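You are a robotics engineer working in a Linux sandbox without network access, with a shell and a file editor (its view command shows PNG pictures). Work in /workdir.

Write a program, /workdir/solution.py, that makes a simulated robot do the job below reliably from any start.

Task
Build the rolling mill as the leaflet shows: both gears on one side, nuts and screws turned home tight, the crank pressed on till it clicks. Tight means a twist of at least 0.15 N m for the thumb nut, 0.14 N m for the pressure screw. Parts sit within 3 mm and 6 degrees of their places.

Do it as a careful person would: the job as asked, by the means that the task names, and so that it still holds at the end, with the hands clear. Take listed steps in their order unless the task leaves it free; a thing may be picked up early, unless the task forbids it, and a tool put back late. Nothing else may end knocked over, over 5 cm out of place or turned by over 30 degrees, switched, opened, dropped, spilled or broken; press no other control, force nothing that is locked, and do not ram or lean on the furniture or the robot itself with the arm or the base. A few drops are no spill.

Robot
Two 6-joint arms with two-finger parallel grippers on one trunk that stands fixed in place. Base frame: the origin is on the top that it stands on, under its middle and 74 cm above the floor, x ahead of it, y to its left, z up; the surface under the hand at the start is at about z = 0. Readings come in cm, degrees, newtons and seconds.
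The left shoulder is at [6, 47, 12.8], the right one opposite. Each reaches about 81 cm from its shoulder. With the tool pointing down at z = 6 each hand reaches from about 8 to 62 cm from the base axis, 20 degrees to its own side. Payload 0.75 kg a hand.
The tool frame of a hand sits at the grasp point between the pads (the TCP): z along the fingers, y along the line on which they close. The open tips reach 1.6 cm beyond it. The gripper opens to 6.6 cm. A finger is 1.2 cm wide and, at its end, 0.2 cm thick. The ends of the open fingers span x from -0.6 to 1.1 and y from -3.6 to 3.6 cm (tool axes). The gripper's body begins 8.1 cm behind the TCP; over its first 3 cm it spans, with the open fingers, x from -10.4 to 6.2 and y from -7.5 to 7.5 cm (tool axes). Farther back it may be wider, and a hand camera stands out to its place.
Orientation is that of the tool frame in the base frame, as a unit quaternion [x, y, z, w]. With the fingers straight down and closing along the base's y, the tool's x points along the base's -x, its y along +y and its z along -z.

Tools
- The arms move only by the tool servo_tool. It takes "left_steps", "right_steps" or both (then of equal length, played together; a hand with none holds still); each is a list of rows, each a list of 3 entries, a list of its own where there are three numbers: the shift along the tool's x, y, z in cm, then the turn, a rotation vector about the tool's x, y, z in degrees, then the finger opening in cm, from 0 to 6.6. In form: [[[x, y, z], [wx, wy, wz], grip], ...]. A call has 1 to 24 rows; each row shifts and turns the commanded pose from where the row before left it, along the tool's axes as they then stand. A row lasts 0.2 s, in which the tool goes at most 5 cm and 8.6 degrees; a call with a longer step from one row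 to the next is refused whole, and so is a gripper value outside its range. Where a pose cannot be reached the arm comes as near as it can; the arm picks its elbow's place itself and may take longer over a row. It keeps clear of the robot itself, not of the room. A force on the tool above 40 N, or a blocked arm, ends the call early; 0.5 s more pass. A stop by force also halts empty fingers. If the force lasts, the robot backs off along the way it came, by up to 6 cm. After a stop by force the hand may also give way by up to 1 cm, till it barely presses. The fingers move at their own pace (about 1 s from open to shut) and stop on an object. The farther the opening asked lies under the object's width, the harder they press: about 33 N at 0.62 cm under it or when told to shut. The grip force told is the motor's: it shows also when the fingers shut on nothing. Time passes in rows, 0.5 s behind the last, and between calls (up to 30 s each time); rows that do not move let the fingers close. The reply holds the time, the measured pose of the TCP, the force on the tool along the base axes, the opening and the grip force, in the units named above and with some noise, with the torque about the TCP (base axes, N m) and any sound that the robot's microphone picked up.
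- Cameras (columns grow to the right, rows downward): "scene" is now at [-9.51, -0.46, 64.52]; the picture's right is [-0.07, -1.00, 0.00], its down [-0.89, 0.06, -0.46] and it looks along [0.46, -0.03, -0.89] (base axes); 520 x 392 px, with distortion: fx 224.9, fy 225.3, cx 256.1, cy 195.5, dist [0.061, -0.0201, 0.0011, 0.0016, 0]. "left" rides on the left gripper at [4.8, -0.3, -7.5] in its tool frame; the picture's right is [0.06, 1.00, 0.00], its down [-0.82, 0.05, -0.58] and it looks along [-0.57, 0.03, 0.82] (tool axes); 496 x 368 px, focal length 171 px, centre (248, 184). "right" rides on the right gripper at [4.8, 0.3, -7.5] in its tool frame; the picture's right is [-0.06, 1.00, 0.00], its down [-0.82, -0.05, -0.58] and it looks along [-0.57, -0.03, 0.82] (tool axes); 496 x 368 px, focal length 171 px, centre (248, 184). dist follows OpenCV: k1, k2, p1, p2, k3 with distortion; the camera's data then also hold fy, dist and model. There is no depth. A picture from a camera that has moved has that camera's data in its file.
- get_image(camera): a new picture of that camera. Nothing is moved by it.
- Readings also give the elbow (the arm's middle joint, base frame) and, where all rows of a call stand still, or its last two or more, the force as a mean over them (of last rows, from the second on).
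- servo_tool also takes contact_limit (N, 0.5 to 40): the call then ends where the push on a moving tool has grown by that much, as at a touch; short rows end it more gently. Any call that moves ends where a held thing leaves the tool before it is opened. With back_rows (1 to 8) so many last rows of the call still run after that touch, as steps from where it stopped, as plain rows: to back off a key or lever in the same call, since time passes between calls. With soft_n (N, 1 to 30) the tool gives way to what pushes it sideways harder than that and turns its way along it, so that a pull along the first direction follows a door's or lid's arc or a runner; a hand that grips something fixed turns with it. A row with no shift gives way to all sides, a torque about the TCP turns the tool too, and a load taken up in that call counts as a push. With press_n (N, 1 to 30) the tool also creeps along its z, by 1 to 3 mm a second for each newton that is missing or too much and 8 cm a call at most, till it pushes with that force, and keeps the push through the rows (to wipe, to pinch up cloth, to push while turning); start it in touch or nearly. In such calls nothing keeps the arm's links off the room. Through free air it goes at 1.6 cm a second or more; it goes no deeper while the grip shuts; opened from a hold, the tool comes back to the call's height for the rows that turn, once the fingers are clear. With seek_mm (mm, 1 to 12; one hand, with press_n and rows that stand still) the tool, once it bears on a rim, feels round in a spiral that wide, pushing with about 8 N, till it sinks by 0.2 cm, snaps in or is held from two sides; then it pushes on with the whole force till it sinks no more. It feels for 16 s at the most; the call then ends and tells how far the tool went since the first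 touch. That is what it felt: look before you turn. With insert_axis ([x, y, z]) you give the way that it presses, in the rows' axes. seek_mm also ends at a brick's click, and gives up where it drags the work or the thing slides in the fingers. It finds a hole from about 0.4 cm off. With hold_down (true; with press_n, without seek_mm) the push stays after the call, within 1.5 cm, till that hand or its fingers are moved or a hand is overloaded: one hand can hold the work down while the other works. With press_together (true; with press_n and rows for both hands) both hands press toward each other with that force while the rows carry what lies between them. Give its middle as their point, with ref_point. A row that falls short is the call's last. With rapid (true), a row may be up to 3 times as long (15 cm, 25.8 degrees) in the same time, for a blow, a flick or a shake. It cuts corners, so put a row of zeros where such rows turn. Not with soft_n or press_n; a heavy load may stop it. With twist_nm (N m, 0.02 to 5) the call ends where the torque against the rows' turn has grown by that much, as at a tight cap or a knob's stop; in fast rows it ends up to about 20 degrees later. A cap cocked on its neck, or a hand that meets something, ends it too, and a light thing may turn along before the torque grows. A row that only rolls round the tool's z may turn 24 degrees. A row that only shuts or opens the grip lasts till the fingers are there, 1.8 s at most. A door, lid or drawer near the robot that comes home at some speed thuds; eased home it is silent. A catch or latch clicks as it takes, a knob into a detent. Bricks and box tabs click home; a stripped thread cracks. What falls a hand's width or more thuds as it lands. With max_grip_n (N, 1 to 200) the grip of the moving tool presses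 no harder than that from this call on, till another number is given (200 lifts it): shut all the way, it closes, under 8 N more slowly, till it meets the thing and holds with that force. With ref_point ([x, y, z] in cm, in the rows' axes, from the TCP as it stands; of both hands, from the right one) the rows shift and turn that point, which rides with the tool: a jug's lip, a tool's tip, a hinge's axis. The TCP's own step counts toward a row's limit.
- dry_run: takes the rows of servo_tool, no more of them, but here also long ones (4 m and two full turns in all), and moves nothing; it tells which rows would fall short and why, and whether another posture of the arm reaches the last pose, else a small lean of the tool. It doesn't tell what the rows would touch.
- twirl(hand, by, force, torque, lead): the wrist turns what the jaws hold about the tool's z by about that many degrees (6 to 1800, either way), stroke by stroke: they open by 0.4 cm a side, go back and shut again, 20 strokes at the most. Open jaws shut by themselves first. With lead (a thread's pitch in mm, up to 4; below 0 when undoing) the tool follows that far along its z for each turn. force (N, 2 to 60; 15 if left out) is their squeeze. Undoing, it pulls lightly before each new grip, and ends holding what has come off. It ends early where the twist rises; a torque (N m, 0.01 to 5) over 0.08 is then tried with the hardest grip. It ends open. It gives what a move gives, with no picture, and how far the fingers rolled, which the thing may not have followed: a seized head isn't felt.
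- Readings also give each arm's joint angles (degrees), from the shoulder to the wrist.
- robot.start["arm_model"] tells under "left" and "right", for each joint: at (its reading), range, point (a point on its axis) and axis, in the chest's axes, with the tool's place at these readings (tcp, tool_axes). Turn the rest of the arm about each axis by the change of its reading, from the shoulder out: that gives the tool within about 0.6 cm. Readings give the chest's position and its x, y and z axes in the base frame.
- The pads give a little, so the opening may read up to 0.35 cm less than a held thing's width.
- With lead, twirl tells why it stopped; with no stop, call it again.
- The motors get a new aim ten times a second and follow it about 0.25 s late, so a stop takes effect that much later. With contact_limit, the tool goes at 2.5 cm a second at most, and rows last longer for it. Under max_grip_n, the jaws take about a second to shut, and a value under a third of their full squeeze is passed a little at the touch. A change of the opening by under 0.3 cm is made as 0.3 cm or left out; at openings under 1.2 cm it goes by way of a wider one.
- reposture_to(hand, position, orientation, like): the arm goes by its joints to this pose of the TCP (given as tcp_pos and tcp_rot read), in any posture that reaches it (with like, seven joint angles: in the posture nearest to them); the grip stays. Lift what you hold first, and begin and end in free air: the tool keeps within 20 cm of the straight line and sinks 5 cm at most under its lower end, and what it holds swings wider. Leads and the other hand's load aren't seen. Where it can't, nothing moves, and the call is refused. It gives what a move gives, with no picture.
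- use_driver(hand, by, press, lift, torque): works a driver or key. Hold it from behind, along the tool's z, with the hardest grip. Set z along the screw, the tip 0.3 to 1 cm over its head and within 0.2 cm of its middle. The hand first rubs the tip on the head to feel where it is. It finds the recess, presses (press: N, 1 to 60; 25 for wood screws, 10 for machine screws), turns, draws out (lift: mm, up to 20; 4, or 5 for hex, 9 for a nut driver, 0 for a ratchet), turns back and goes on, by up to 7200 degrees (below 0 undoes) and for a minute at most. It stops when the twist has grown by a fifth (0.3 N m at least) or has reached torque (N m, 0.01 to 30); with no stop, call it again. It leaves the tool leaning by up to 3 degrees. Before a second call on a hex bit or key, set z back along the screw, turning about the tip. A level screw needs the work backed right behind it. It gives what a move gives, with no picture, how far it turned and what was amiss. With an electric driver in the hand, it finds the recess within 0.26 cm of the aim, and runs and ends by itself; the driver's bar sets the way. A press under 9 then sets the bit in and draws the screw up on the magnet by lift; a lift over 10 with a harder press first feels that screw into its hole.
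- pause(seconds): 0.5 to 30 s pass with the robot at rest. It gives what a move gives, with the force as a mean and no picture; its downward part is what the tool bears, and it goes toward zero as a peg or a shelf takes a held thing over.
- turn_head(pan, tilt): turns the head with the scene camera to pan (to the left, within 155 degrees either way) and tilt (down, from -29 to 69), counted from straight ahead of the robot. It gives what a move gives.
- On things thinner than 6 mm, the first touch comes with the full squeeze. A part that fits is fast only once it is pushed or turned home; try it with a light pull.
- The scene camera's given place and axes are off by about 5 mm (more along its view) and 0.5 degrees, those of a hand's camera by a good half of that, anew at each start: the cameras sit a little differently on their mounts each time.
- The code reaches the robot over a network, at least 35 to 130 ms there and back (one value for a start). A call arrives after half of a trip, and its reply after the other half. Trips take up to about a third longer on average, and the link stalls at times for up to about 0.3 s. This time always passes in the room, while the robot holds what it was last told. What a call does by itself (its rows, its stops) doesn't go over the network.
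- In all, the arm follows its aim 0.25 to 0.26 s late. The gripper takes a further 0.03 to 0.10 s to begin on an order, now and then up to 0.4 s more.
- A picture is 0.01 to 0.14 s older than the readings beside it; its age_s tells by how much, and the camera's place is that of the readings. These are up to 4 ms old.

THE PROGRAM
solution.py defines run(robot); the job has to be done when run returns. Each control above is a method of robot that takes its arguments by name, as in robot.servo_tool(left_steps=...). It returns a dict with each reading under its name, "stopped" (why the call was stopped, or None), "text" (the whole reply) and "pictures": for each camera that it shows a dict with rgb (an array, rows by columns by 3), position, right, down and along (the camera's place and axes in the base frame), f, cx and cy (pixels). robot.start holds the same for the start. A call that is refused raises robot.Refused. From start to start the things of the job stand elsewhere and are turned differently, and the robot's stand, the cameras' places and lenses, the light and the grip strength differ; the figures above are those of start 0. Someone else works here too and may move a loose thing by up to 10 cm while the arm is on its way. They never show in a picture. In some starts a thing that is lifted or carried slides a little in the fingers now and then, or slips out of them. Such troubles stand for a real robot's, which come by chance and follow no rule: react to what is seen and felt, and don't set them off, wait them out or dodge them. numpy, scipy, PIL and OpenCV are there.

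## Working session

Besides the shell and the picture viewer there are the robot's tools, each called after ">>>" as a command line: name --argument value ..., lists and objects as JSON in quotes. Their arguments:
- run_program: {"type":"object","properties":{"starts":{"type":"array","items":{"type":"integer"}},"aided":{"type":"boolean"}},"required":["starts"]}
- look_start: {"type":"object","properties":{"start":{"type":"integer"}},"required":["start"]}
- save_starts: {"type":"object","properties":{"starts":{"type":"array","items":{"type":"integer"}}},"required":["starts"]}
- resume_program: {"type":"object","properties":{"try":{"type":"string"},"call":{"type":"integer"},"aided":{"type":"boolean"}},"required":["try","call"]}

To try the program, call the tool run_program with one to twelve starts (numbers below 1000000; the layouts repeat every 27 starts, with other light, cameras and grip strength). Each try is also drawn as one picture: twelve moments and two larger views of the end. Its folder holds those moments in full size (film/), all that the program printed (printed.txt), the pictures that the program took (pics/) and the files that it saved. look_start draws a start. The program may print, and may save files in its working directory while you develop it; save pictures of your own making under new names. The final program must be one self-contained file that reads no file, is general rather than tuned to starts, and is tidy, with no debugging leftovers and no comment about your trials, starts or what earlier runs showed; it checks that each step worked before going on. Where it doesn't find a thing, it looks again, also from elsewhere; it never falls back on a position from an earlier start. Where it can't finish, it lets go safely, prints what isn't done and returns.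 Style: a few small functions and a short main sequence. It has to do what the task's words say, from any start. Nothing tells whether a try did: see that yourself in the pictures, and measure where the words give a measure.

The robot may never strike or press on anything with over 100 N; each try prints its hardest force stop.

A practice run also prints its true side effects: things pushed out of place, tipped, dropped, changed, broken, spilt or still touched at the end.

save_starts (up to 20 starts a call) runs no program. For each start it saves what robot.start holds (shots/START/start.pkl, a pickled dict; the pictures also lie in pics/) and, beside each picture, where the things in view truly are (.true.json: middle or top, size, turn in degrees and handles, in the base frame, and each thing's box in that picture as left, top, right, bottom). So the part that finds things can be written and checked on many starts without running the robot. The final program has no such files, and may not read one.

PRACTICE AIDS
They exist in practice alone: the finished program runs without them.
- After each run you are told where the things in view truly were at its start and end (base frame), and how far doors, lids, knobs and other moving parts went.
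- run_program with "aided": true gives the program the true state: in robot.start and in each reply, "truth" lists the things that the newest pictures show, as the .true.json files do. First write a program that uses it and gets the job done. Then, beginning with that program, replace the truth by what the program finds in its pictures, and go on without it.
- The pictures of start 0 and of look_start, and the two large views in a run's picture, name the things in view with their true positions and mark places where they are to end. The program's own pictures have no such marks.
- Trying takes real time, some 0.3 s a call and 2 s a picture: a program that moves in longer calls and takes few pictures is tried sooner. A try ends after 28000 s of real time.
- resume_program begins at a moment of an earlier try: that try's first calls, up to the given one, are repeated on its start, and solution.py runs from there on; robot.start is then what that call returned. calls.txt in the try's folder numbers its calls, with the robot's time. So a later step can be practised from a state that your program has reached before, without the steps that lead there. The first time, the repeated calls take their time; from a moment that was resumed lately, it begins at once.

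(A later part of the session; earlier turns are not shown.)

>>> run_program --starts '[156,157,158,159,160,161,162,163]'

```text
start 156: the program ran to its end; ended at 5054 s after 2846 calls; force stops 0; side effects: none; picture: runs/064_start156/film.png
truly, at the start (base frame, cm): bronze bearing middle [1.8, -19.9, 2.5], turned 110.0 degrees; bronze bearing middle [3.3, -25.4, 2.5], turned 149.0 degrees; bronze bearing middle [4.9, -33.7, 2.5], turned 57.0 degrees; bronze bearing middle [11.3, -10.4, 1.3], turned -89.0 degrees; pressure block middle [9.0, -23.5, 1.9], turned 104.0 degrees; pressure block middle [13.6, -31.6, 1.9], turned -158.0 degrees; drive roller middle [4.5, 20.0, 2.9], turned -72.0 degrees; top roller middle [10.9, 21.2, 2.9], turned -74.0 degrees; mill bridge middle [20.7, 27.0, 1.7], turned 78.0 degrees; thumb nut middle [18.9, -16.7, 1.5], turned 133.0 degrees; pressure screw middle [23.8, -16.3, 3.8], turned 92.0 degrees; thumb nut middle [17.9, -21.7, 1.5], turned 92.0 degrees; pressure screw middle [24.1, -22.7, 3.8], turned 92.0 degrees; mill crank middle [21.8, -29.9, 2.0], turned 2.0 degrees; fittings board middle [14.6, -23.9, 1.5], turned -88.0 degrees; roller board middle [13.0, 20.6, 1.6], turned -88.0 degrees
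truly, at the end (base frame, cm): bronze bearing middle [17.5, -2.4, 8.7], turned 89.0 degrees; bronze bearing middle [17.5, -2.4, 12.2], turned -90.0 degrees; drive roller middle [17.5, 1.8, 8.6], turned -93.0 degrees; top roller middle [17.5, 2.7, 12.0], turned -93.0 degrees; mill bridge middle [17.5, 1.9, 16.5], turned 90.0 degrees; thumb nut middle [14.9, 6.4, 17.7], turned -170.0 degrees; pressure screw middle [24.2, -15.5, 5.2], turned 93.0 degrees; pressure screw middle [17.5, -2.5, 18.1], turned 73.0 degrees; mill crank middle [21.8, -29.9, 2.0], turned 2.0 degrees; fittings board middle [14.6, -23.9, 1.5], turned -88.0 degrees; roller board middle [13.0, 20.6, 1.6], turned -88.0 degrees; mill frame middle [17.5, 2.0, 8.9], turned -90.0 degrees; rolling mill leaflet middle [48.7, 2.1, 13.3], turned -92.0 degrees
Hitch: the screw has slipped
Hitch: the screw is not where it was
Hitch: the fingers miss the screw
Hitch: the screw is not where it was
Hitch: the screw is not where it was
Hitch: no screw is to be seen
Hitch: no screw is to be seen
Hitch: no screw is to be seen
Hitch: no screw is to be seen
Not done: screw, crank

start 157: the program ran to its end; ended at 1991 s after 1139 calls; force stops 0; side effects: none; picture: runs/064_start157/film.png
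truly, at the start (base frame, cm): bronze bearing middle [3.7, -13.0, 2.5], turned -146.0 degrees; bronze bearing middle [9.7, -21.3, 2.5], turned 114.0 degrees; bronze bearing middle [5.3, -27.4, 2.5], turned -179.0 degrees; bronze bearing middle [12.7, -12.8, 2.5], turned 51.0 degrees; pressure block middle [12.3, -28.0, 1.9], turned 6.0 degrees; pressure block middle [9.5, -34.9, 1.1], turned -84.0 degrees; drive roller middle [3.2, 21.5, 2.9], turned -54.0 degrees; top roller middle [9.1, 24.3, 2.9], turned -56.0 degrees; mill bridge middle [17.7, 30.8, 1.7], turned -155.0 degrees; thumb nut middle [3.2, -19.1, 1.5], turned 105.0 degrees; pressure screw middle [25.5, -15.5, 3.8], turned 90.0 degrees; thumb nut middle [15.9, -22.3, 1.5], turned 76.0 degrees; pressure screw middle [25.5, -21.9, 3.8], turned 90.0 degrees; mill crank middle [23.0, -28.9, 2.0], turned 0.0 degrees; fittings board middle [16.0, -22.7, 1.5], turned -90.0 degrees; rolling mill leaflet middle [42.8, 1.5, 13.3], turned -87.0 degrees
truly, at the end (base frame, cm): bronze bearing middle [17.5, -2.4, 12.2], turned 90.0 degrees; bronze bearing middle [17.5, -2.4, 8.7], turned -90.0 degrees; pressure block middle [17.5, -2.4, 14.0], turned -90.0 degrees; pressure block middle [17.5, 6.4, 14.0], turned -89.0 degrees; drive roller middle [17.5, 1.6, 8.6], turned -180.0 degrees; top roller middle [17.5, 2.6, 12.0], turned -7.0 degrees; mill bridge middle [17.4, 1.9, 16.5], turned 90.0 degrees; thumb nut middle [14.9, 6.4, 17.7], turned 98.0 degrees; pressure screw middle [17.4, -2.5, 18.1], turned 56.0 degrees; thumb nut middle [20.1, -2.4, 17.7], turned 56.0 degrees; pressure screw middle [17.5, 6.3, 18.1], turned 78.0 degrees; mill crank middle [18.3, -8.0, 5.7], turned 0.0 degrees; fittings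 board middle [16.0, -22.7, 1.5], turned -90.0 degrees; roller board middle [11.2, 24.3, 1.6], turned -72.0 degrees; mill frame middle [17.5, 2.0, 8.9], turned -90.0 degrees; rolling mill leaflet middle [42.8, 1.5, 13.3], turned -87.0 degrees
Hitch: the bearing has slipped
The mill is built.

start 158: the program ran to its end; ended at 2365 s after 1275 calls; force stops 0; side effects: none; picture: runs/064_start158/film.png
truly, at the start (base frame, cm): bronze bearing middle [-0.3, -32.7, 2.1], turned -11.0 degrees; bronze bearing middle [3.8, -23.9, 2.5], turned -147.0 degrees; bronze bearing middle [18.9, -21.6, 2.5], turned 27.0 degrees; bronze bearing middle [18.1, -14.0, 2.5], turned 60.0 degrees; pressure block middle [11.1, -21.1, 1.9], turned 29.0 degrees; pressure block middle [6.6, -31.7, 1.9], turned 15.0 degrees; drive roller middle [6.7, 24.7, 2.9], turned -78.0 degrees; top roller middle [13.2, 25.3, 2.9], turned -79.0 degrees; mill bridge middle [23.8, 33.7, 1.7], turned -84.0 degrees; thumb nut middle [10.2, -11.0, 1.1], turned -172.0 degrees; pressure screw middle [37.9, -23.1, 1.5], turned 111.0 degrees; thumb nut middle [9.3, -25.9, 1.5], turned 88.0 degrees; pressure screw middle [24.5, -20.0, 1.8], turned 135.0 degrees; mill crank middle [21.5, -29.2, 2.0], turned 0.0 degrees; fittings board middle [14.5, -23.0, 1.5], turned -90.0 degrees; rolling mill leaflet middle [45.3, 8.5, 13.3], turned -87.0 degrees
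truly, at the end (base frame, cm): bronze bearing middle [17.5, 6.4, 12.2], turned -89.0 degrees; bronze bearing middle [17.5, -2.4, 12.2], turned 90.0 degrees; bronze bearing middle [17.5, -2.4, 8.7], turned -90.0 degrees; pressure block middle [17.5, -2.4, 14.0], turned -90.0 degrees; pressure block middle [17.5, 6.4, 14.0], turned 90.0 degrees; drive roller middle [17.5, 1.7, 8.6], turned -180.0 degrees; top roller middle [17.5, 2.8, 12.0], turned -142.0 degrees; mill bridge middle [17.6, 2.1, 16.5], turned 90.0 degrees; thumb nut middle [14.9, 6.4, 17.7], turned 29.0 degrees; pressure screw middle [17.6, 6.5, 18.1], turned -142.0 degrees; thumb nut middle [20.1, -2.4, 17.7], turned 63.0 degrees; pressure screw middle [17.5, -2.3, 18.1], turned -156.0 degrees; mill crank middle [18.4, -8.0, 5.7], turned 0.0 degrees; roller board middle [15.2, 24.5, 1.6], turned -93.0 degrees; fittings board middle [14.5, -23.0, 1.5], turned -90.0 degrees; rolling mill leaflet middle [45.7, 8.4, 13.3], turned -86.0 degrees
Hitch: the bearing has slipped
The mill is built.

start 159: the program ran to its end; ended at 2619 s after 1422 calls; force stops 0; side effects: none; picture: runs/064_start159/film.png
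truly, at the start (base frame, cm): bronze bearing middle [2.0, -12.6, 2.5], turned -140.0 degrees; bronze bearing middle [5.0, -23.0, 2.5], turned -90.0 degrees; bronze bearing middle [3.4, -30.9, 2.5], turned 175.0 degrees; bronze bearing middle [14.4, -9.4, 1.3], turned -85.0 degrees; pressure block middle [11.8, -23.0, 1.9], turned -90.0 degrees; pressure block middle [12.4, -27.6, 1.9], turned -5.0 degrees; drive roller middle [3.2, 21.9, 2.9], turned -69.0 degrees; top roller middle [9.6, 23.5, 2.9], turned -70.0 degrees; mill bridge middle [18.4, 31.2, 1.7], turned 126.0 degrees; thumb nut middle [17.1, -17.4, 1.5], turned 41.0 degrees; pressure screw middle [22.4, -20.9, 2.3], turned 148.0 degrees; thumb nut middle [7.7, -34.5, 1.0], turned 9.0 degrees; pressure screw middle [43.0, -23.3, 1.5], turned -94.0 degrees; mill crank middle [21.5, -29.2, 2.0], turned 0.0 degrees; fittings board middle [14.5, -23.0, 1.5], turned -90.0 degrees; roller board middle [11.7, 23.1, 1.6], turned -84.0 degrees
truly, at the end (base frame, cm): bronze bearing middle [17.5, -2.4, 8.7], turned 90.0 degrees; bronze bearing middle [17.5, -2.4, 12.2], turned 90.0 degrees; pressure block middle [17.5, 6.4, 14.0], turned 90.0 degrees; pressure block middle [17.5, -2.4, 14.0], turned -90.0 degrees; drive roller middle [17.5, 1.6, 8.6], turned -180.0 degrees; top roller middle [17.5, 2.6, 12.0], turned -137.0 degrees; mill bridge middle [17.4, 1.9, 16.5], turned 90.0 degrees; thumb nut middle [20.1, -2.4, 17.7], turned 28.0 degrees; pressure screw middle [17.4, -2.5, 18.1], turned -71.0 degrees; thumb nut middle [14.9, 6.4, 17.7], turned 171.0 degrees; pressure screw middle [17.4, 6.3, 18.1], turned -124.0 degrees; mill crank middle [18.3, -8.0, 5.7], turned 0.0 degrees; fittings board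 middle [14.5, -23.0, 1.5], turned -90.0 degrees; roller board middle [11.7, 23.1, 1.6], turned -84.0 degrees; rolling mill leaflet middle [46.2, 4.6, 13.3], turned -72.0 degrees; mill frame middle [17.5, 2.0, 8.9], turned -90.0 degrees
Hitch: the nut has turned in the fingers
The mill is built.

start 160: the program ran to its end; ended at 1910 s after 1027 calls; force stops 0; side effects: none; picture: runs/064_start160/film.png
truly, at the start (base frame, cm): bronze bearing middle [5.5, -17.2, 2.5], turned -88.0 degrees; bronze bearing middle [5.8, -24.0, 2.5], turned -88.0 degrees; bronze bearing middle [5.8, -31.8, 2.5], turned -154.0 degrees; bronze bearing middle [11.9, -13.9, 2.5], turned 3.0 degrees; pressure block middle [12.6, -23.8, 1.9], turned -88.0 degrees; pressure block middle [12.4, -33.5, 1.9], turned 102.0 degrees; drive roller middle [10.1, 22.7, 2.9], turned -57.0 degrees; top roller middle [16.1, 25.5, 2.9], turned -59.0 degrees; mill bridge middle [23.0, 34.3, 1.7], turned 120.0 degrees; thumb nut middle [21.8, -15.3, 1.5], turned 51.0 degrees; pressure screw middle [25.9, -14.4, 1.9], turned 152.0 degrees; thumb nut middle [18.6, -21.5, 1.5], turned 92.0 degrees; pressure screw middle [24.8, -22.5, 3.8], turned 92.0 degrees; mill crank middle [22.5, -29.6, 2.0], turned 2.0 degrees; fittings board middle [15.3, -23.6, 1.5], turned -88.0 degrees; roller board middle [18.2, 25.4, 1.6], turned -74.0 degrees
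truly, at the end (base frame, cm): bronze bearing middle [17.5, -2.4, 8.7], turned -90.0 degrees; bronze bearing middle [17.5, -2.4, 12.2], turned -90.0 degrees; pressure block middle [17.5, -2.4, 14.0], turned -90.0 degrees; pressure block middle [17.5, 6.4, 14.0], turned 90.0 degrees; drive roller middle [17.5, 1.6, 8.6], turned -180.0 degrees; top roller middle [17.5, 2.8, 12.0], turned -123.0 degrees; mill bridge middle [17.5, 1.9, 16.5], turned 90.0 degrees; thumb nut middle [14.9, 6.4, 17.7], turned 105.0 degrees; pressure screw middle [17.5, 6.3, 18.1], turned -124.0 degrees; thumb nut middle [20.1, -2.4, 17.7], turned 121.0 degrees; pressure screw middle [17.4, -2.5, 18.1], turned 154.0 degrees; mill crank middle [17.8, -8.0, 5.6], turned 0.0 degrees; roller board middle [18.2, 25.4, 1.6], turned -74.0 degrees; fittings board middle [15.3, -23.6, 1.5], turned -88.0 degrees; mill frame middle [17.5, 2.0, 8.9], turned -90.0 degrees; rolling mill leaflet middle [47.9, -1.5, 13.3], turned -89.0 degrees
The mill is built.

start 161: the program ran to its end; ended at 2530 s after 1295 calls; force stops 0; side effects: none; picture: runs/064_start161/film.png
truly, at the start (base frame, cm): bronze bearing middle [3.7, -17.9, 2.5], turned -47.0 degrees; bronze bearing middle [5.0, -23.0, 2.5], turned -90.0 degrees; bronze bearing middle [4.7, -28.6, 2.5], turned 101.0 degrees; bronze bearing middle [13.2, -13.2, 2.5], turned 43.0 degrees; pressure block middle [12.2, -21.2, 1.9], turned -88.0 degrees; pressure block middle [11.8, -29.8, 1.9], turned -90.0 degrees; drive roller middle [5.1, 23.1, 2.9], turned -7.0 degrees; top roller middle [11.7, 23.5, 2.9], turned -23.0 degrees; mill bridge middle [20.7, 16.8, 1.7], turned -68.0 degrees; thumb nut middle [17.9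, -15.5, 1.5], turned 90.0 degrees; pressure screw middle [35.7, -25.6, 1.5], turned -118.0 degrees; thumb nut middle [17.9, -21.0, 1.5], turned 90.0 degrees; pressure screw middle [25.6, -21.2, 2.3], turned -78.0 degrees; mill crank middle [21.5, -29.2, 2.0], turned 0.0 degrees; fittings board middle [14.5, -23.0, 1.5], turned -90.0 degrees; roller board middle [13.6, 22.6, 1.6], turned -95.0 degrees
truly, at the end (base frame, cm): bronze bearing middle [17.5, -2.4, 12.2], turned 90.0 degrees; bronze bearing middle [17.5, -2.4, 8.7], turned -90.0 degrees; pressure block middle [17.5, -2.4, 14.0], turned -90.0 degrees; pressure block middle [17.5, 6.4, 14.0], turned -90.0 degrees; drive roller middle [17.5, 1.6, 8.6], turned -180.0 degrees; top roller middle [17.5, 2.8, 12.0], turned -122.0 degrees; mill bridge middle [17.6, 2.0, 16.5], turned -90.0 degrees; thumb nut middle [14.9, 6.4, 17.7], turned 90.0 degrees; pressure screw middle [17.6, 6.4, 18.1], turned 41.0 degrees; thumb nut middle [20.1, -2.4, 17.7], turned 66.0 degrees; pressure screw middle [17.5, -2.4, 18.1], turned -105.0 degrees; mill crank middle [18.0, -8.0, 5.6], turned 0.0 degrees; fittings board middle [14.5, -23.0, 1.5], turned -90.0 degrees; roller board middle [13.7, 22.6, 1.6], turned -95.0 degrees; rolling mill leaflet middle [43.5, 4.2, 13.3], turned -94.0 degrees; mill frame middle [17.5, 2.0, 8.9], turned -90.0 degrees
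Hitch: the fingers miss the screw
Hitch: the screw is not where it was
The mill is built.

start 162: the program ran to its end; ended at 2442 s after 1342 calls; force stops 0; side effects: none; picture: runs/064_start162/film.png
truly, at the start (base frame, cm): bronze bearing middle [3.0, -18.0, 2.5], turned 123.0 degrees; bronze bearing middle [5.0, -23.0, 2.5], turned -90.0 degrees; bronze bearing middle [3.8, -28.0, 2.5], turned 127.0 degrees; bronze bearing middle [11.8, -16.2, 2.5], turned -90.0 degrees; pressure block middle [11.8, -23.0, 1.9], turned -90.0 degrees; pressure block middle [11.8, -29.8, 1.9], turned -90.0 degrees; drive roller middle [6.4, 23.2, 2.9], turned -76.0 degrees; top roller middle [12.9, 24.2, 2.9], turned -77.0 degrees; mill bridge middle [23.6, 32.9, 1.7], turned -148.0 degrees; thumb nut middle [19.2, -11.2, 0.7], turned 139.0 degrees; pressure screw middle [24.2, -12.4, 2.3], turned 168.0 degrees; thumb nut middle [17.9, -21.0, 1.5], turned 90.0 degrees; pressure screw middle [23.9, -17.8, 2.3], turned 145.0 degrees; mill crank middle [21.5, -29.2, 2.0], turned 0.0 degrees; rolling mill leaflet middle [46.7, 14.4, 13.3], turned -76.0 degrees; fittings board middle [14.5, -23.0, 1.5], turned -90.0 degrees
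truly, at the end (base frame, cm): bronze bearing middle [17.5, -2.4, 8.7], turned 90.0 degrees; bronze bearing middle [17.5, -2.4, 12.2], turned -90.0 degrees; pressure block middle [17.5, -2.4, 14.0], turned -90.0 degrees; pressure block middle [17.5, 6.4, 14.0], turned 90.0 degrees; drive roller middle [17.5, 1.6, 8.6], turned -180.0 degrees; top roller middle [17.5, 2.8, 12.0], turned -133.0 degrees; mill bridge middle [17.4, 2.0, 16.5], turned 90.0 degrees; thumb nut middle [14.9, 6.4, 17.7], turned -141.0 degrees; pressure screw middle [17.4, -2.4, 18.1], turned -120.0 degrees; thumb nut middle [20.1, -2.4, 17.7], turned 89.0 degrees; pressure screw middle [17.5, 6.4, 18.1], turned -31.0 degrees; mill crank middle [18.0, -8.0, 5.6], turned 0.0 degrees; roller board middle [14.9, 23.5, 1.6], turned -90.0 degrees; fittings board middle [14.4, -22.9, 1.5], turned -90.0 degrees; rolling mill leaflet middle [46.7, 14.4, 13.3], turned -76.0 degrees; mill frame middle [17.5, 2.0, 8.9], turned -90.0 degrees
Hitch: the block is not where it was
Hitch: the screw has turned in the fingers
The mill is built.

start 163: the program ran to its end; ended at 2480 s after 1329 calls; force stops 0; side effects: none; picture: runs/064_start163/film.png
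truly, at the start (base frame, cm): bronze bearing middle [11.3, -17.2, 2.5], turned 66.0 degrees; bronze bearing middle [4.2, -23.7, 2.5], turned -89.0 degrees; bronze bearing middle [2.7, -33.0, 2.5], turned -32.0 degrees; bronze bearing middle [16.0, -11.2, 1.7], turned 96.0 degrees; pressure block middle [11.0, -23.6, 1.9], turned -89.0 degrees; pressure block middle [11.1, -30.4, 1.9], turned -89.0 degrees; drive roller middle [5.9, 21.8, 2.9], turned -62.0 degrees; top roller middle [12.4, 22.0, 2.9], turned -67.0 degrees; mill bridge middle [21.3, 20.4, 1.7], turned -96.0 degrees; thumb nut middle [17.0, -16.0, 1.5], turned 91.0 degrees; pressure screw middle [31.2, -28.7, 1.0], turned 15.0 degrees; thumb nut middle [15.8, -22.9, 1.5], turned 46.0 degrees; pressure screw middle [25.5, -16.0, 2.3], turned 79.0 degrees; mill crank middle [20.8, -29.7, 2.0], turned 1.0 degrees; fittings board middle [13.7, -23.6, 1.5], turned -89.0 degrees; mill frame middle [17.5, 2.0, 8.9], turned -90.0 degrees
truly, at the end (base frame, cm): bronze bearing middle [17.5, -2.4, 8.7], turned -89.0 degrees; bronze bearing middle [17.5, -2.4, 12.2], turned -89.0 degrees; pressure block middle [17.5, -2.4, 14.0], turned -90.0 degrees; pressure block middle [17.5, 6.4, 14.0], turned 90.0 degrees; drive roller middle [17.5, 1.7, 8.6], turned -180.0 degrees; top roller middle [17.5, 2.8, 12.0], turned -113.0 degrees; mill bridge middle [17.6, 1.9, 16.5], turned 90.0 degrees; thumb nut middle [20.1, -2.4, 17.7], turned 67.0 degrees; pressure screw middle [17.6, 6.3, 18.1], turned -4.0 degrees; thumb nut middle [14.9, 6.4, 17.7], turned -5.0 degrees; pressure screw middle [17.6, -2.5, 18.1], turned -140.0 degrees; mill crank middle [18.1, -8.0, 5.7], turned 0.0 degrees; fittings board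 middle [13.7, -23.6, 1.5], turned -89.0 degrees; roller board middle [14.4, 21.1, 1.6], turned -96.0 degrees; mill frame middle [17.5, 2.0, 8.9], turned -90.0 degrees; rolling mill leaflet middle [48.0, 4.0, 13.3], turned -70.0 degrees
Hitch: the bearing is not where it was
Hitch: the screw has turned in the fingers
Hitch: the screw has slipped
The mill is built.
```

View /workdir/runs/064_start156/film.png

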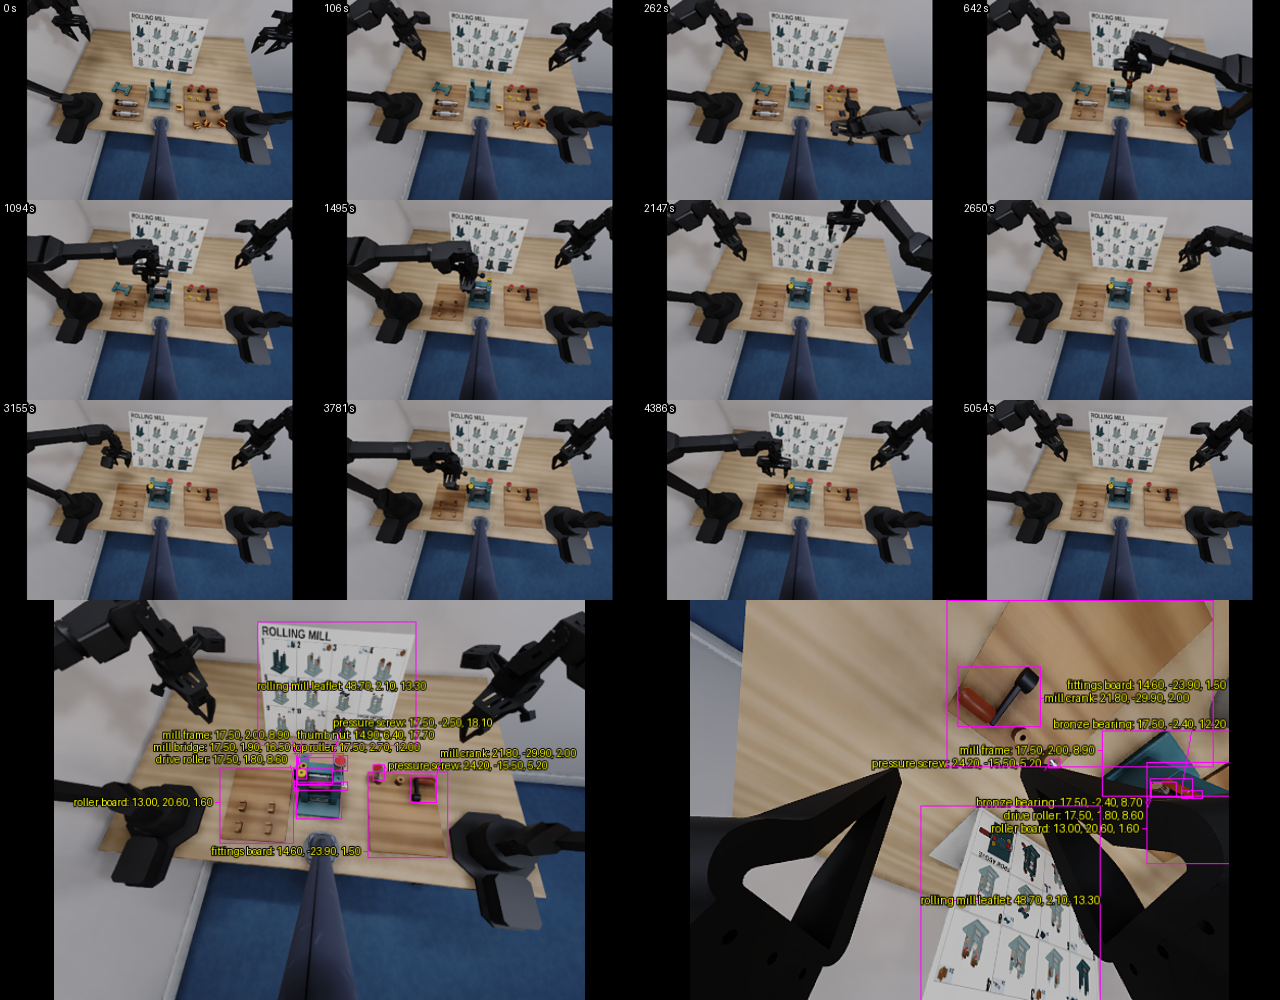

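```bash
cd /workdir && ls runs/064_start156 && ls runs/064_start156/pics | wc -l && cat runs/064_start156/printed.txt && wc -l src/*.py
```

```text
calls.txt
film
film.png
pics
printed.txt
solution.py
1854
Hitch: the screw has slipped
Hitch: the screw is not where it was
Hitch: the fingers miss the screw
Hitch: the screw is not where it was
Hitch: the screw is not where it was
Hitch: no screw is to be seen
Hitch: no screw is to be seen
Hitch: no screw is to be seen
Hitch: no screw is to be seen
Not done: screw, crank
  153 src/a_geom.py
   94 src/b_models.py
  219 src/c_vision.py
  232 src/d_arm.py
   58 src/dev.py
  138 src/e_find.py
  214 src/f_plan.py
  178 src/g_bench.py
  252 src/h_skills.py
  117 src/i_fasten.py
   72 src/y_main.py
   14 src/z_run.py
 1741 total
055+: final build md5 83663b, unaided from start 122
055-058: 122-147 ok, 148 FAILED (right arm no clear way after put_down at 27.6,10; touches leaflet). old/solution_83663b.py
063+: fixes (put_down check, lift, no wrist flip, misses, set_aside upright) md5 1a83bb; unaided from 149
```

```bash
cd /workdir && cat src/e_find.py src/g_bench.py src/y_main.py src/z_run.py
```

```text
# ---------------------------------------------------------------- finding things

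class Thing:
    """A shape at the pose T. The score tells how well the pictures bear that out."""

    def __init__(self, kind, T, score=1, shape=None):
        self.kind, self.shape, self.T, self.score = kind, shape or SHAPES[kind], T, score

    @property
    def centre(self):
        return move(self.T, self.shape.centre)

    def holds(self, points, margin=0):
        return self.shape.depth(move(inv(self.T), points)) > -margin


LEVEL, STILL = (2, 2, 2, 1e-4, 1e-4, .15), (.05, .05, .05, 1e-4, 1e-4, .003)  # spreads for fits
WIDE, NARROW = (6, 4, 3, 2, 1.5, 1), (3, 2, 1.5, 1)  # how far a fit looks for edges in each round, in pixels
Look = namedtuple('Look', 'colours size mark ups alike')
LOOKS = {  # the colours, size and place of a patch that marks a part; what points up at rest; turns that change nothing
    'crank': Look([RED], .9, (6, 0, 4.6), [Y, -Y, unit([-.2, 0, 1])], [pose()]),
    'bridge': Look([TEAL, BRASS], 2, (0, 0, .7), [Z, -Z, X], spins(Z, 180)),
    'drive roller': Look([PALE], 1.2, (0, 0, 0), [Z], spins(Y, 15)),
    'top roller': Look([PALE], 1.2, (0, 0, 0), [Z], spins(Y, 15)),
    'bearing': Look([BRONZE], 1, (0, 0, 1.7), [Z, -Z, X, Y], spins(Z, 180)),
    'nut': Look([BRASS], .6, (0, 0, .8), [Z, -Z, X], spins(Z, 15)),
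    'block': Look([BLACK], .9, (0, 0, 1.4), [Z, -Z, X, Y, unit([.87, 0, 1])], spins(Z, 180)),
    'screw': Look([PALE, RED], .7, (0, 0, 5.3), [Z, -Z, X], spins(Z, 15)),
}


def raised(up):
    """The turn that makes this direction of a shape point up."""
    return inv(axes((0, 0, 0), up, Y if abs(up[1]) < .5 else Z))


def distinct(kind, poses):
    """These poses without those that are turned like an earlier one."""
    alike, kept = np.array(LOOKS[kind].alike)[:, :3, :3], []
    for T in poses:
        if all((T[:3, :3] @ alike * K[:3, :3]).sum((1, 2)).max() < 2.98 for K in kept):
            kept.append(T)
    return kept


def nearest_views(pictures, point, count=5):
    seeing = [p for p in pictures if p.sees(point + box(*[[-1.3, 1.3]] * 3)).all()]
    return sorted(seeing, key=lambda p: norm(p.T[:3, 3] - point))[:count]


def identify(kind, pictures, spot, *hints):
    """The pose that best explains a spot as this kind of part: at rest, or else tilted."""
    look, shape, views = LOOKS[kind], SHAPES[kind], nearest_views(pictures, spot)
    if not views:
        return Thing(kind, pose(spot), 0)
    reach = max(1.25, 1.5 * look.size)
    offsets = lattice((reach, reach, reach), reach / 4.1)
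    mark = pose(look.mark)
    rests = [distinct(kind, [pose(spot) @ S @ raised(up) @ inv(mark) for S in spins(Z, 15)]) for up in look.ups]
    found = [best_pose(views, shape, guesses, offsets, spread=LEVEL) for guesses in rests]
    T, plain = max(found, key=lambda f: f[1])
    tilts = [F @ mark @ turn(*RNG.normal(0, 20, 3)) @ inv(mark) for F, _ in found + [(T, 0)] * 3 for _ in range(20)]
    tilted, better = max(best_pose(views, shape, tilts, offsets / 2, 6),
                         best_pose(views, shape, [T, *hints], offsets / 4), key=lambda f: f[1])
    return Thing(kind, tilted, better) if better > plain + .05 else Thing(kind, T, plain)


def choose(kind, count, pictures, spots, known, least):
    """Up to so many parts of a kind at these spots, apart from each other and from known things."""
    found, best = [], []
    for spot in spots[:count + 5]:
        if not any(thing.holds([spot], .3)[0] and thing.score > .45 for thing in found):
            found.append(identify(kind, pictures, spot))
    for thing in sorted(found, key=lambda t: -t.score):
        taken = any(other.holds([thing.centre, move(thing.T, LOOKS[kind].mark)]).any() for other in known + best)
        if thing.score > least and not taken and move(thing.T, thing.shape.corners)[:, 2].min() > -.5:
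            best.append(thing)
    return best


def find(kind, count, pictures, known):
    """Up to so many parts of a kind on the table."""
    look, known = LOOKS[kind], [thing for thing in known if thing.shape.colours[0] not in (TABLE, WOOD)]
    grid = np.mgrid[-6:52:.5, -42:42:.5, .5:7.1:.5].transpose(1, 2, 3, 0)
    spots = colour_spots(pictures, look.colours, look.size, grid, [move(t.T, s) for t in known for s in t.shape.solids])
    parts = choose(kind, count, pictures, spots, known, .25)
    return [part for part in parts if move(part.T, part.shape.corners)[:, 2].min() < 1.6][:count]


def find_astray(kind, place, pictures, known):
    """A part that lies on the frame, out of its place."""
    look, grid = LOOKS[kind], np.mgrid[-11:11:.5, -12:12:.5, 2:21:.5].transpose(1, 2, 3, 0) + place[:3, 3] * (1 - Z)
    confusing = look.colours + [BRASS, BRONZE] * (BRASS in look.colours or BRONZE in look.colours)
    solids = [move(t.T, s) for t in known for s, colour in zip(t.shape.solids, t.shape.colours) if colour in confusing]
    spots = [move(place, look.mark) + Z, *colour_spots(pictures, look.colours, look.size, grid, solids)]
    return choose(kind, 1, pictures, spots, known, .4)[:1]


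def name_rollers(rollers, pictures):
    """The drive roller is the one with a splined end."""
    if len(rollers) < 2:
        return []
    spline = Shape(SHAPES['drive roller'].solids[-1:], PALE)
    top, drive = sorted(rollers, key=lambda r: contrast(nearest_views(pictures, move(r.T, spline.centre)), spline, r.T))
    return [top, Thing('drive roller', drive.T, drive.score)]


def is_gone(thing, pictures):
    views = nearest_views(pictures, thing.centre)
    return len(views) > 1 and best_pose(views, thing.shape, [thing.T], lattice((.3, .3, 0), .1))[1] < .25


def refind(thing, pictures, doubt, **options):
    """Fits a thing that is within about so many centimetres along each axis of where it is believed to be."""
    middle = pose(thing.centre)
    turns = RNG.normal(0, [doubt[2], doubt[2], 3 * doubt[0] - 2 * doubt[2]], (8, 3))
    guesses = [middle @ turn(*degrees) @ inv(middle) @ thing.T for degrees in turns]
    T, _ = best_pose(pictures, thing.shape, guesses, lattice(doubt, doubt[0] / 6), reaches=WIDE, **options)
    fits = [fit(pictures, thing.shape, start, **options) for start in (T, thing.T)]
    return max(fits, key=lambda f: f.match + f.evidence)


FIXTURES = {  # where to search for the big things: middle and reach of the search, and turns
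    'frame': ((18, 0), (12, 12), range(-90, 90, 10)),
    'fittings board': ((14, -23), (8, 8), range(-180, 180, 10)),
    'roller board': ((14, 23), (8, 8), range(-180, 180, 10)),
    'leaflet': ((46, 0), (8, 24), range(-36, 37, 12)),
}


def find_fixture(kind, picture):
    middle, reach, yaws = FIXTURES[kind]
    guesses = [pose(p + [*middle, 0]) @ turn(z=yaw) for p in lattice((*reach, 0), 4) for yaw in yaws]
    keep = len(guesses) if kind == 'leaflet' else 8  # its colour alone does not tell paper from a wall
    return Thing(kind, *best_pose([picture], SHAPES[kind], guesses, lattice((2, 2, 0), .4), keep,
                                  spread=(5, 5, 1e-3, 1e-4, 1e-4, .2), reaches=(8, 6, 4, 3, 2, 1, 1)))


# ---------------------------------------------------------------- the bench

Step = namedtuple('Step', 'kind place out rest')  # in the frame's axes; a part is let go `rest` along its way out
STEPS = [
    Step('bearing', shift(0, -4.4, 7), 8.6 * Z, .5), Step('bearing', shift(0, 4.4, 7), 8.6 * Z, .5),
    Step('drive roller', shift(0, 0, 8.7), 3.3 * Z, .2),
    Step('bearing', shift(0, -4.4, 10.4), 5.2 * Z, .1), Step('bearing', shift(0, 4.4, 10.4), 5.2 * Z, .1),
    Step('top roller', shift(0, 0, 12.1), 3.3 * Z, .2),
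    Step('block', shift(0, -4.4, 12.8), 1.8 * Z, .2), Step('block', shift(0, 4.4, 12.8), 1.8 * Z, .2),
    Step('bridge', shift(0, 0, 15.6), 2.2 * Z, 0),
    Step('nut', shift(2.6, -4.4, 17), .8 * Z, .5), Step('nut', shift(-2.6, 4.4, 17), .8 * Z, .5),
    Step('screw', shift(0, -4.4, 15), 2.4 * Z, .7), Step('screw', shift(0, 4.4, 15), 2.4 * Z, .7),
    Step('crank', shift(0, -6.2, 8.65) @ turn(x=90) @ turn(z=-90), -1.5 * Y, .1),
]
# Hand poses for looking: round a point (x, y, heading) and round the frame (x, y, z, heading, lean).
SURVEY_VIEWS = [(9, 6, 0), (9, -6, 0), (0, -6, 0), (0, 6, 0), (-9, 2, 0), (-10, -6, 0), (-7, -6, 90), (-5, 4, 70),
                (0, 0, -170), (5, 5, -90), (5, -6, -90)]
FRAME_VIEWS = [(4.5, 22, 17, 100, 0), (0, 17, 13, 90, 10), (0, 14, 22, 60, 10), (0, 4.4, 22.5, 0, 0),
               (0, 4.4, 22, 90, 0), (0, 4.4, 22, 160, 0)]


class Bench:
    """The arms and what is known of the table: the big things, the loose parts and the steps that are done."""

    def __init__(self, robot):
        self.robot, self.loose, self.done, self.last_seen = robot, [], [], {}
        self.arms = [Arm(robot, side, self.last_seen) for side in ('left', 'right')]
        self.fixtures = {kind: Thing(kind, pose()) for kind in ('table', 'robot')}

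    @property
    def frame(self):
        return self.fixtures['frame']

    def built(self):
        return [Thing(step.kind, self.frame.T @ step.place) for step in self.done]

    def things(self):
        return [*self.fixtures.values(), *self.built(), *self.loose]

    def room(self, arm=None, without=None):
        hands = [Thing('hand', other.tool, shape=hand(round(other.opening, 1))) for other in self.arms
                 if arm and other is not arm]
        return Room([thing for thing in self.things() if thing is not without] + hands)

    def arm_near(self, point):
        return min(self.arms, key=lambda arm: norm(arm.shoulder - point))

    # Getting about.

    def travel(self, arm, goal):
        """Takes the hand to a pose. One that is caught against something first goes straight up."""
        room, opening = self.room(arm), max(arm.opening, arm.grip)

        def overlap(T):
            return max(-room.arm_gap(arm, arm.joints_for(T), opening, arm.load), 0)

        for _ in range(3):
            if overlap(arm.tool) > .9:
                arm.go(min((shift(z=up) @ arm.tool for up in range(10)), key=overlap), step=.7, learn=0)
            way = plan_way(arm, room, goal, opening, arm.load)
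            if all(arm.go(T, step=2 if arm.load else 3) for T in way):
                return
        raise Trouble(f'something stops the {arm.side} arm')

    def park(self, arm):
        place = down(27, arm.sign * 32, 24, -arm.sign * 40)
        if norm(arm.tool[:3, 3] - place[:3, 3]) > 4:
            self.travel(arm, place)

    def take_turn(self, arm):
        """Gets the other arm out of this one's way."""
        for other in self.arms:
            if other is not arm and abs(other.tool[1, 3]) < 30:
                self.park(other)

    def views(self, arm, poses):
        """Pictures from those of the tool poses that the arm can get to."""
        self.take_turn(arm)
        for T in poses:
            if self.room(arm).arm_gap(arm, arm.joints_for(T), arm.grip) > 1:
                self.travel(arm, T)
                yield arm.look()

    # Looking.

    def overview(self):
        """Finds the big things with the scene camera, whose place the robot's own base plates tell."""
        picture = Picture(self.robot.get_image(camera='scene')['pictures']['scene'])
        base = fit([picture], SHAPES['robot'], pose(), (.5, .5, .5, .008, .008, .008), (5, 4, 3, 2, 1.5, 1, 1),
                   pivot=pose())
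        picture.T = inv(base.T) @ picture.T
        picture.read_colours(picture.wood_tone())
        for kind in FIXTURES:
            old = self.fixtures.get(kind)
            still = score([picture], old.shape, fit([picture], old.shape, old.T, STILL)) if old else 0
            if not old or still < old.score - .15:
                seen = find_fixture(kind, picture)
                if seen.score > max(still + .05, .15):
                    self.fixtures[kind] = seen
                elif not old:
                    self.robot.turn_head(pan=RNG.uniform(-15, 15), tilt=RNG.uniform(55, 68))
                    raise Trouble(f'the {kind} is not to be seen')

    def frame_views(self, arm):
        return [self.frame.T @ down(x, arm.sign * y, z, -arm.sign * heading, lean)
                for x, y, z, heading, lean in FRAME_VIEWS]

    def calibrate(self, arm):
        """Learns where the hand truly is from pictures of the frame."""
        arm.find_mount()
        frame = self.frame
        for picture in self.views(arm, self.frame_views(arm)):
            seen = refind(frame, [picture], [3 / (1 + len(arm.sightings))] * 3)
            if seen.match > .45:
                arm.calibrate(picture.q, frame.T @ inv(seen.T) @ picture.T, frame.centre)
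        if len(arm.sightings) < 3:
            raise Trouble(f'the {arm.side} hand does not find the frame')

    def parts(self, kind):
        return [thing for thing in self.loose if thing.kind == kind]

    def missing(self, kind):
        """How many parts of a kind are still needed and not found."""
        return [step.kind for step in STEPS[len(self.done):]].count(kind) - len(self.parts(kind))

    def survey(self, points):
        """Looks round these points, forgets the parts that are gone and finds those that are missing."""
        pictures = []
        for point in points:
            arm = self.arm_near(point)
            arm.grip = OPEN
            for x, y, heading in SURVEY_VIEWS:
                poses = [down(point[0] + x, point[1] - arm.sign * y, z, -arm.sign * heading) for z in (12, 17, 25)]
                pictures += islice(self.views(arm, poses), 1)
        self.loose = [thing for thing in self.loose if not is_gone(thing, pictures)]
        for kind in LOOKS:
            if 'roller' in kind and self.missing('drive roller') and self.missing('top roller'):
                self.loose += name_rollers(find('top roller', 2, pictures, self.things()), pictures)
            elif self.missing(kind):
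                self.loose += find(kind, self.missing(kind), pictures, self.things())

    def search(self, kind):
        """Gives the loose parts of a kind. Looks for lost ones, farther and farther from where one was last."""
        boards = [thing.centre for name, thing in self.fixtures.items() if 'board' in name]
        elsewhere = [np.array([x, y, 0]) for x in (31, 12) for y in (-26, -8, 8, 26)]
        last = self.last_seen.get(kind, self.fixtures['fittings board'].centre)
        if self.missing(kind):
            self.survey([last])
        if not self.parts(kind):
            pictures = [picture for arm in self.arms for picture in self.views(arm, self.frame_views(arm))]
            self.loose += find_astray(kind, self.frame.T @ STEPS[len(self.done)].place, pictures, self.things())
        for point in sorted(boards + elsewhere, key=lambda p: norm(p - last)):
            if not self.parts(kind):
                self.survey([point])
        if not self.parts(kind):
            raise Trouble(f'no {kind} is to be seen')
        return self.parts(kind)

    def close_views(self, arm, thing):
        """Pictures of a part from up to three sides."""
        x, y, z = thing.centre + Z * (5.5 + thing.shape.radius)
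        poses = [down(x, y, z + up, -arm.sign * heading, lean) @ shift(x=back)
                 for up, lean, back in ((-1, 0, 4), (0, 0, 0), (2, 25, 0), (2, -25, 4), (6, 25, 0), (12, 25, 0))
                 for heading in (0, 90, -90, 170, 45, -45, 135, -135)]
        arm.grip, self.last_seen[thing.kind] = OPEN, thing.centre
        return list(islice(self.views(arm, poses), 3))

    def examine(self, arm, thing):
        """Measures a loose part anew from close by. Gives the pictures."""
        pictures = self.close_views(arm, thing)
        seen = identify(thing.kind, pictures, move(thing.T, LOOKS[thing.kind].mark), thing.T)
        if seen.score < .25:
            self.loose.remove(thing)
            raise Trouble(f'the {thing.kind} is not where it was')
        thing.T, thing.score = seen.T, seen.score
        return pictures


# ---------------------------------------------------------------- the job

def clear_hands(bench):
    """Lays down whatever the hands hold and takes them out of the way."""
    for arm in bench.arms:
        if arm.load:
            set_aside(bench, arm)
        elif arm.grip < arm.opening - .3:
            let_go(arm, arm.opening + 1.2)
    for arm in sorted(bench.arms, key=lambda arm: -arm.tool[2, 3]):
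        bench.park(arm)


def prepare(bench, again):
    """Finds the big things, learns where the hands truly are and finds the parts."""
    clear_hands(bench)
    bench.overview()
    for arm in bench.arms:
        bench.calibrate(arm)
    bench.survey([thing.centre for kind, thing in bench.fixtures.items() if 'board' in kind])


def assemble(bench, again, number):
    """Puts a step's part in its place, unless it already sits there, and checks it."""
    step, before, after = STEPS[number], STEPS[:number], STEPS[:number + 1]
    bench.done = after
    if not (again and inspect(bench, step)):
        bench.done = before
        carry = fetch(bench, step)
        insert(bench, step, carry)
        let_go(carry.arm, carry.arm.width + .8)
        bench.done = after
        if not inspect(bench, step):
            raise Trouble(f'the {step.kind} is not in its place')
    if step.kind in KNOBS:
        screw_home(bench, step)


def fit_crank(bench, again, number):
    """A loose crank slides off its shaft, so it stays in the hand till it has clicked."""
    if len(bench.done) == number:
        carry = fetch(bench, STEPS[number])
        carry.arm.clicked = False
        if not press_home(bench, carry.arm, insert(bench, STEPS[number], carry)):
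            raise Trouble('the crank does not click')
        bench.done = STEPS[:number + 1]
        let_go(carry.arm, carry.arm.width + .8, back=2)


def persist(bench, action, *details):
    """Tries something several times. In between, the hands are cleared and the table is looked over anew."""
    for attempt in range(8):
        try:
            if attempt:
                clear_hands(bench)
                bench.overview()
            return action(bench, attempt > 0, *details)
        except (Trouble, bench.robot.Refused) as trouble:
            print('Hitch:', trouble)
    raise Trouble('too many hitches')


def withdraw(bench):
    """Leaves the hands empty and clear of the work."""
    for _ in range(4):
        try:
            return clear_hands(bench)
        except (Trouble, bench.robot.Refused) as trouble:
            print('Hitch:', trouble)
    print('Not done: the hands are not parked')


def run(robot):
    bench, to_do = Bench(robot), [step.kind for step in STEPS]
    try:
        persist(bench, prepare)
        for number, step in enumerate(STEPS):
            persist(bench, fit_crank if step.kind == 'crank' else assemble, number)
            to_do.pop(0)
        print('The mill is built.')
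    except Trouble:
        print('Not done:', ', '.join(to_do))
    finally:
        withdraw(bench)
```

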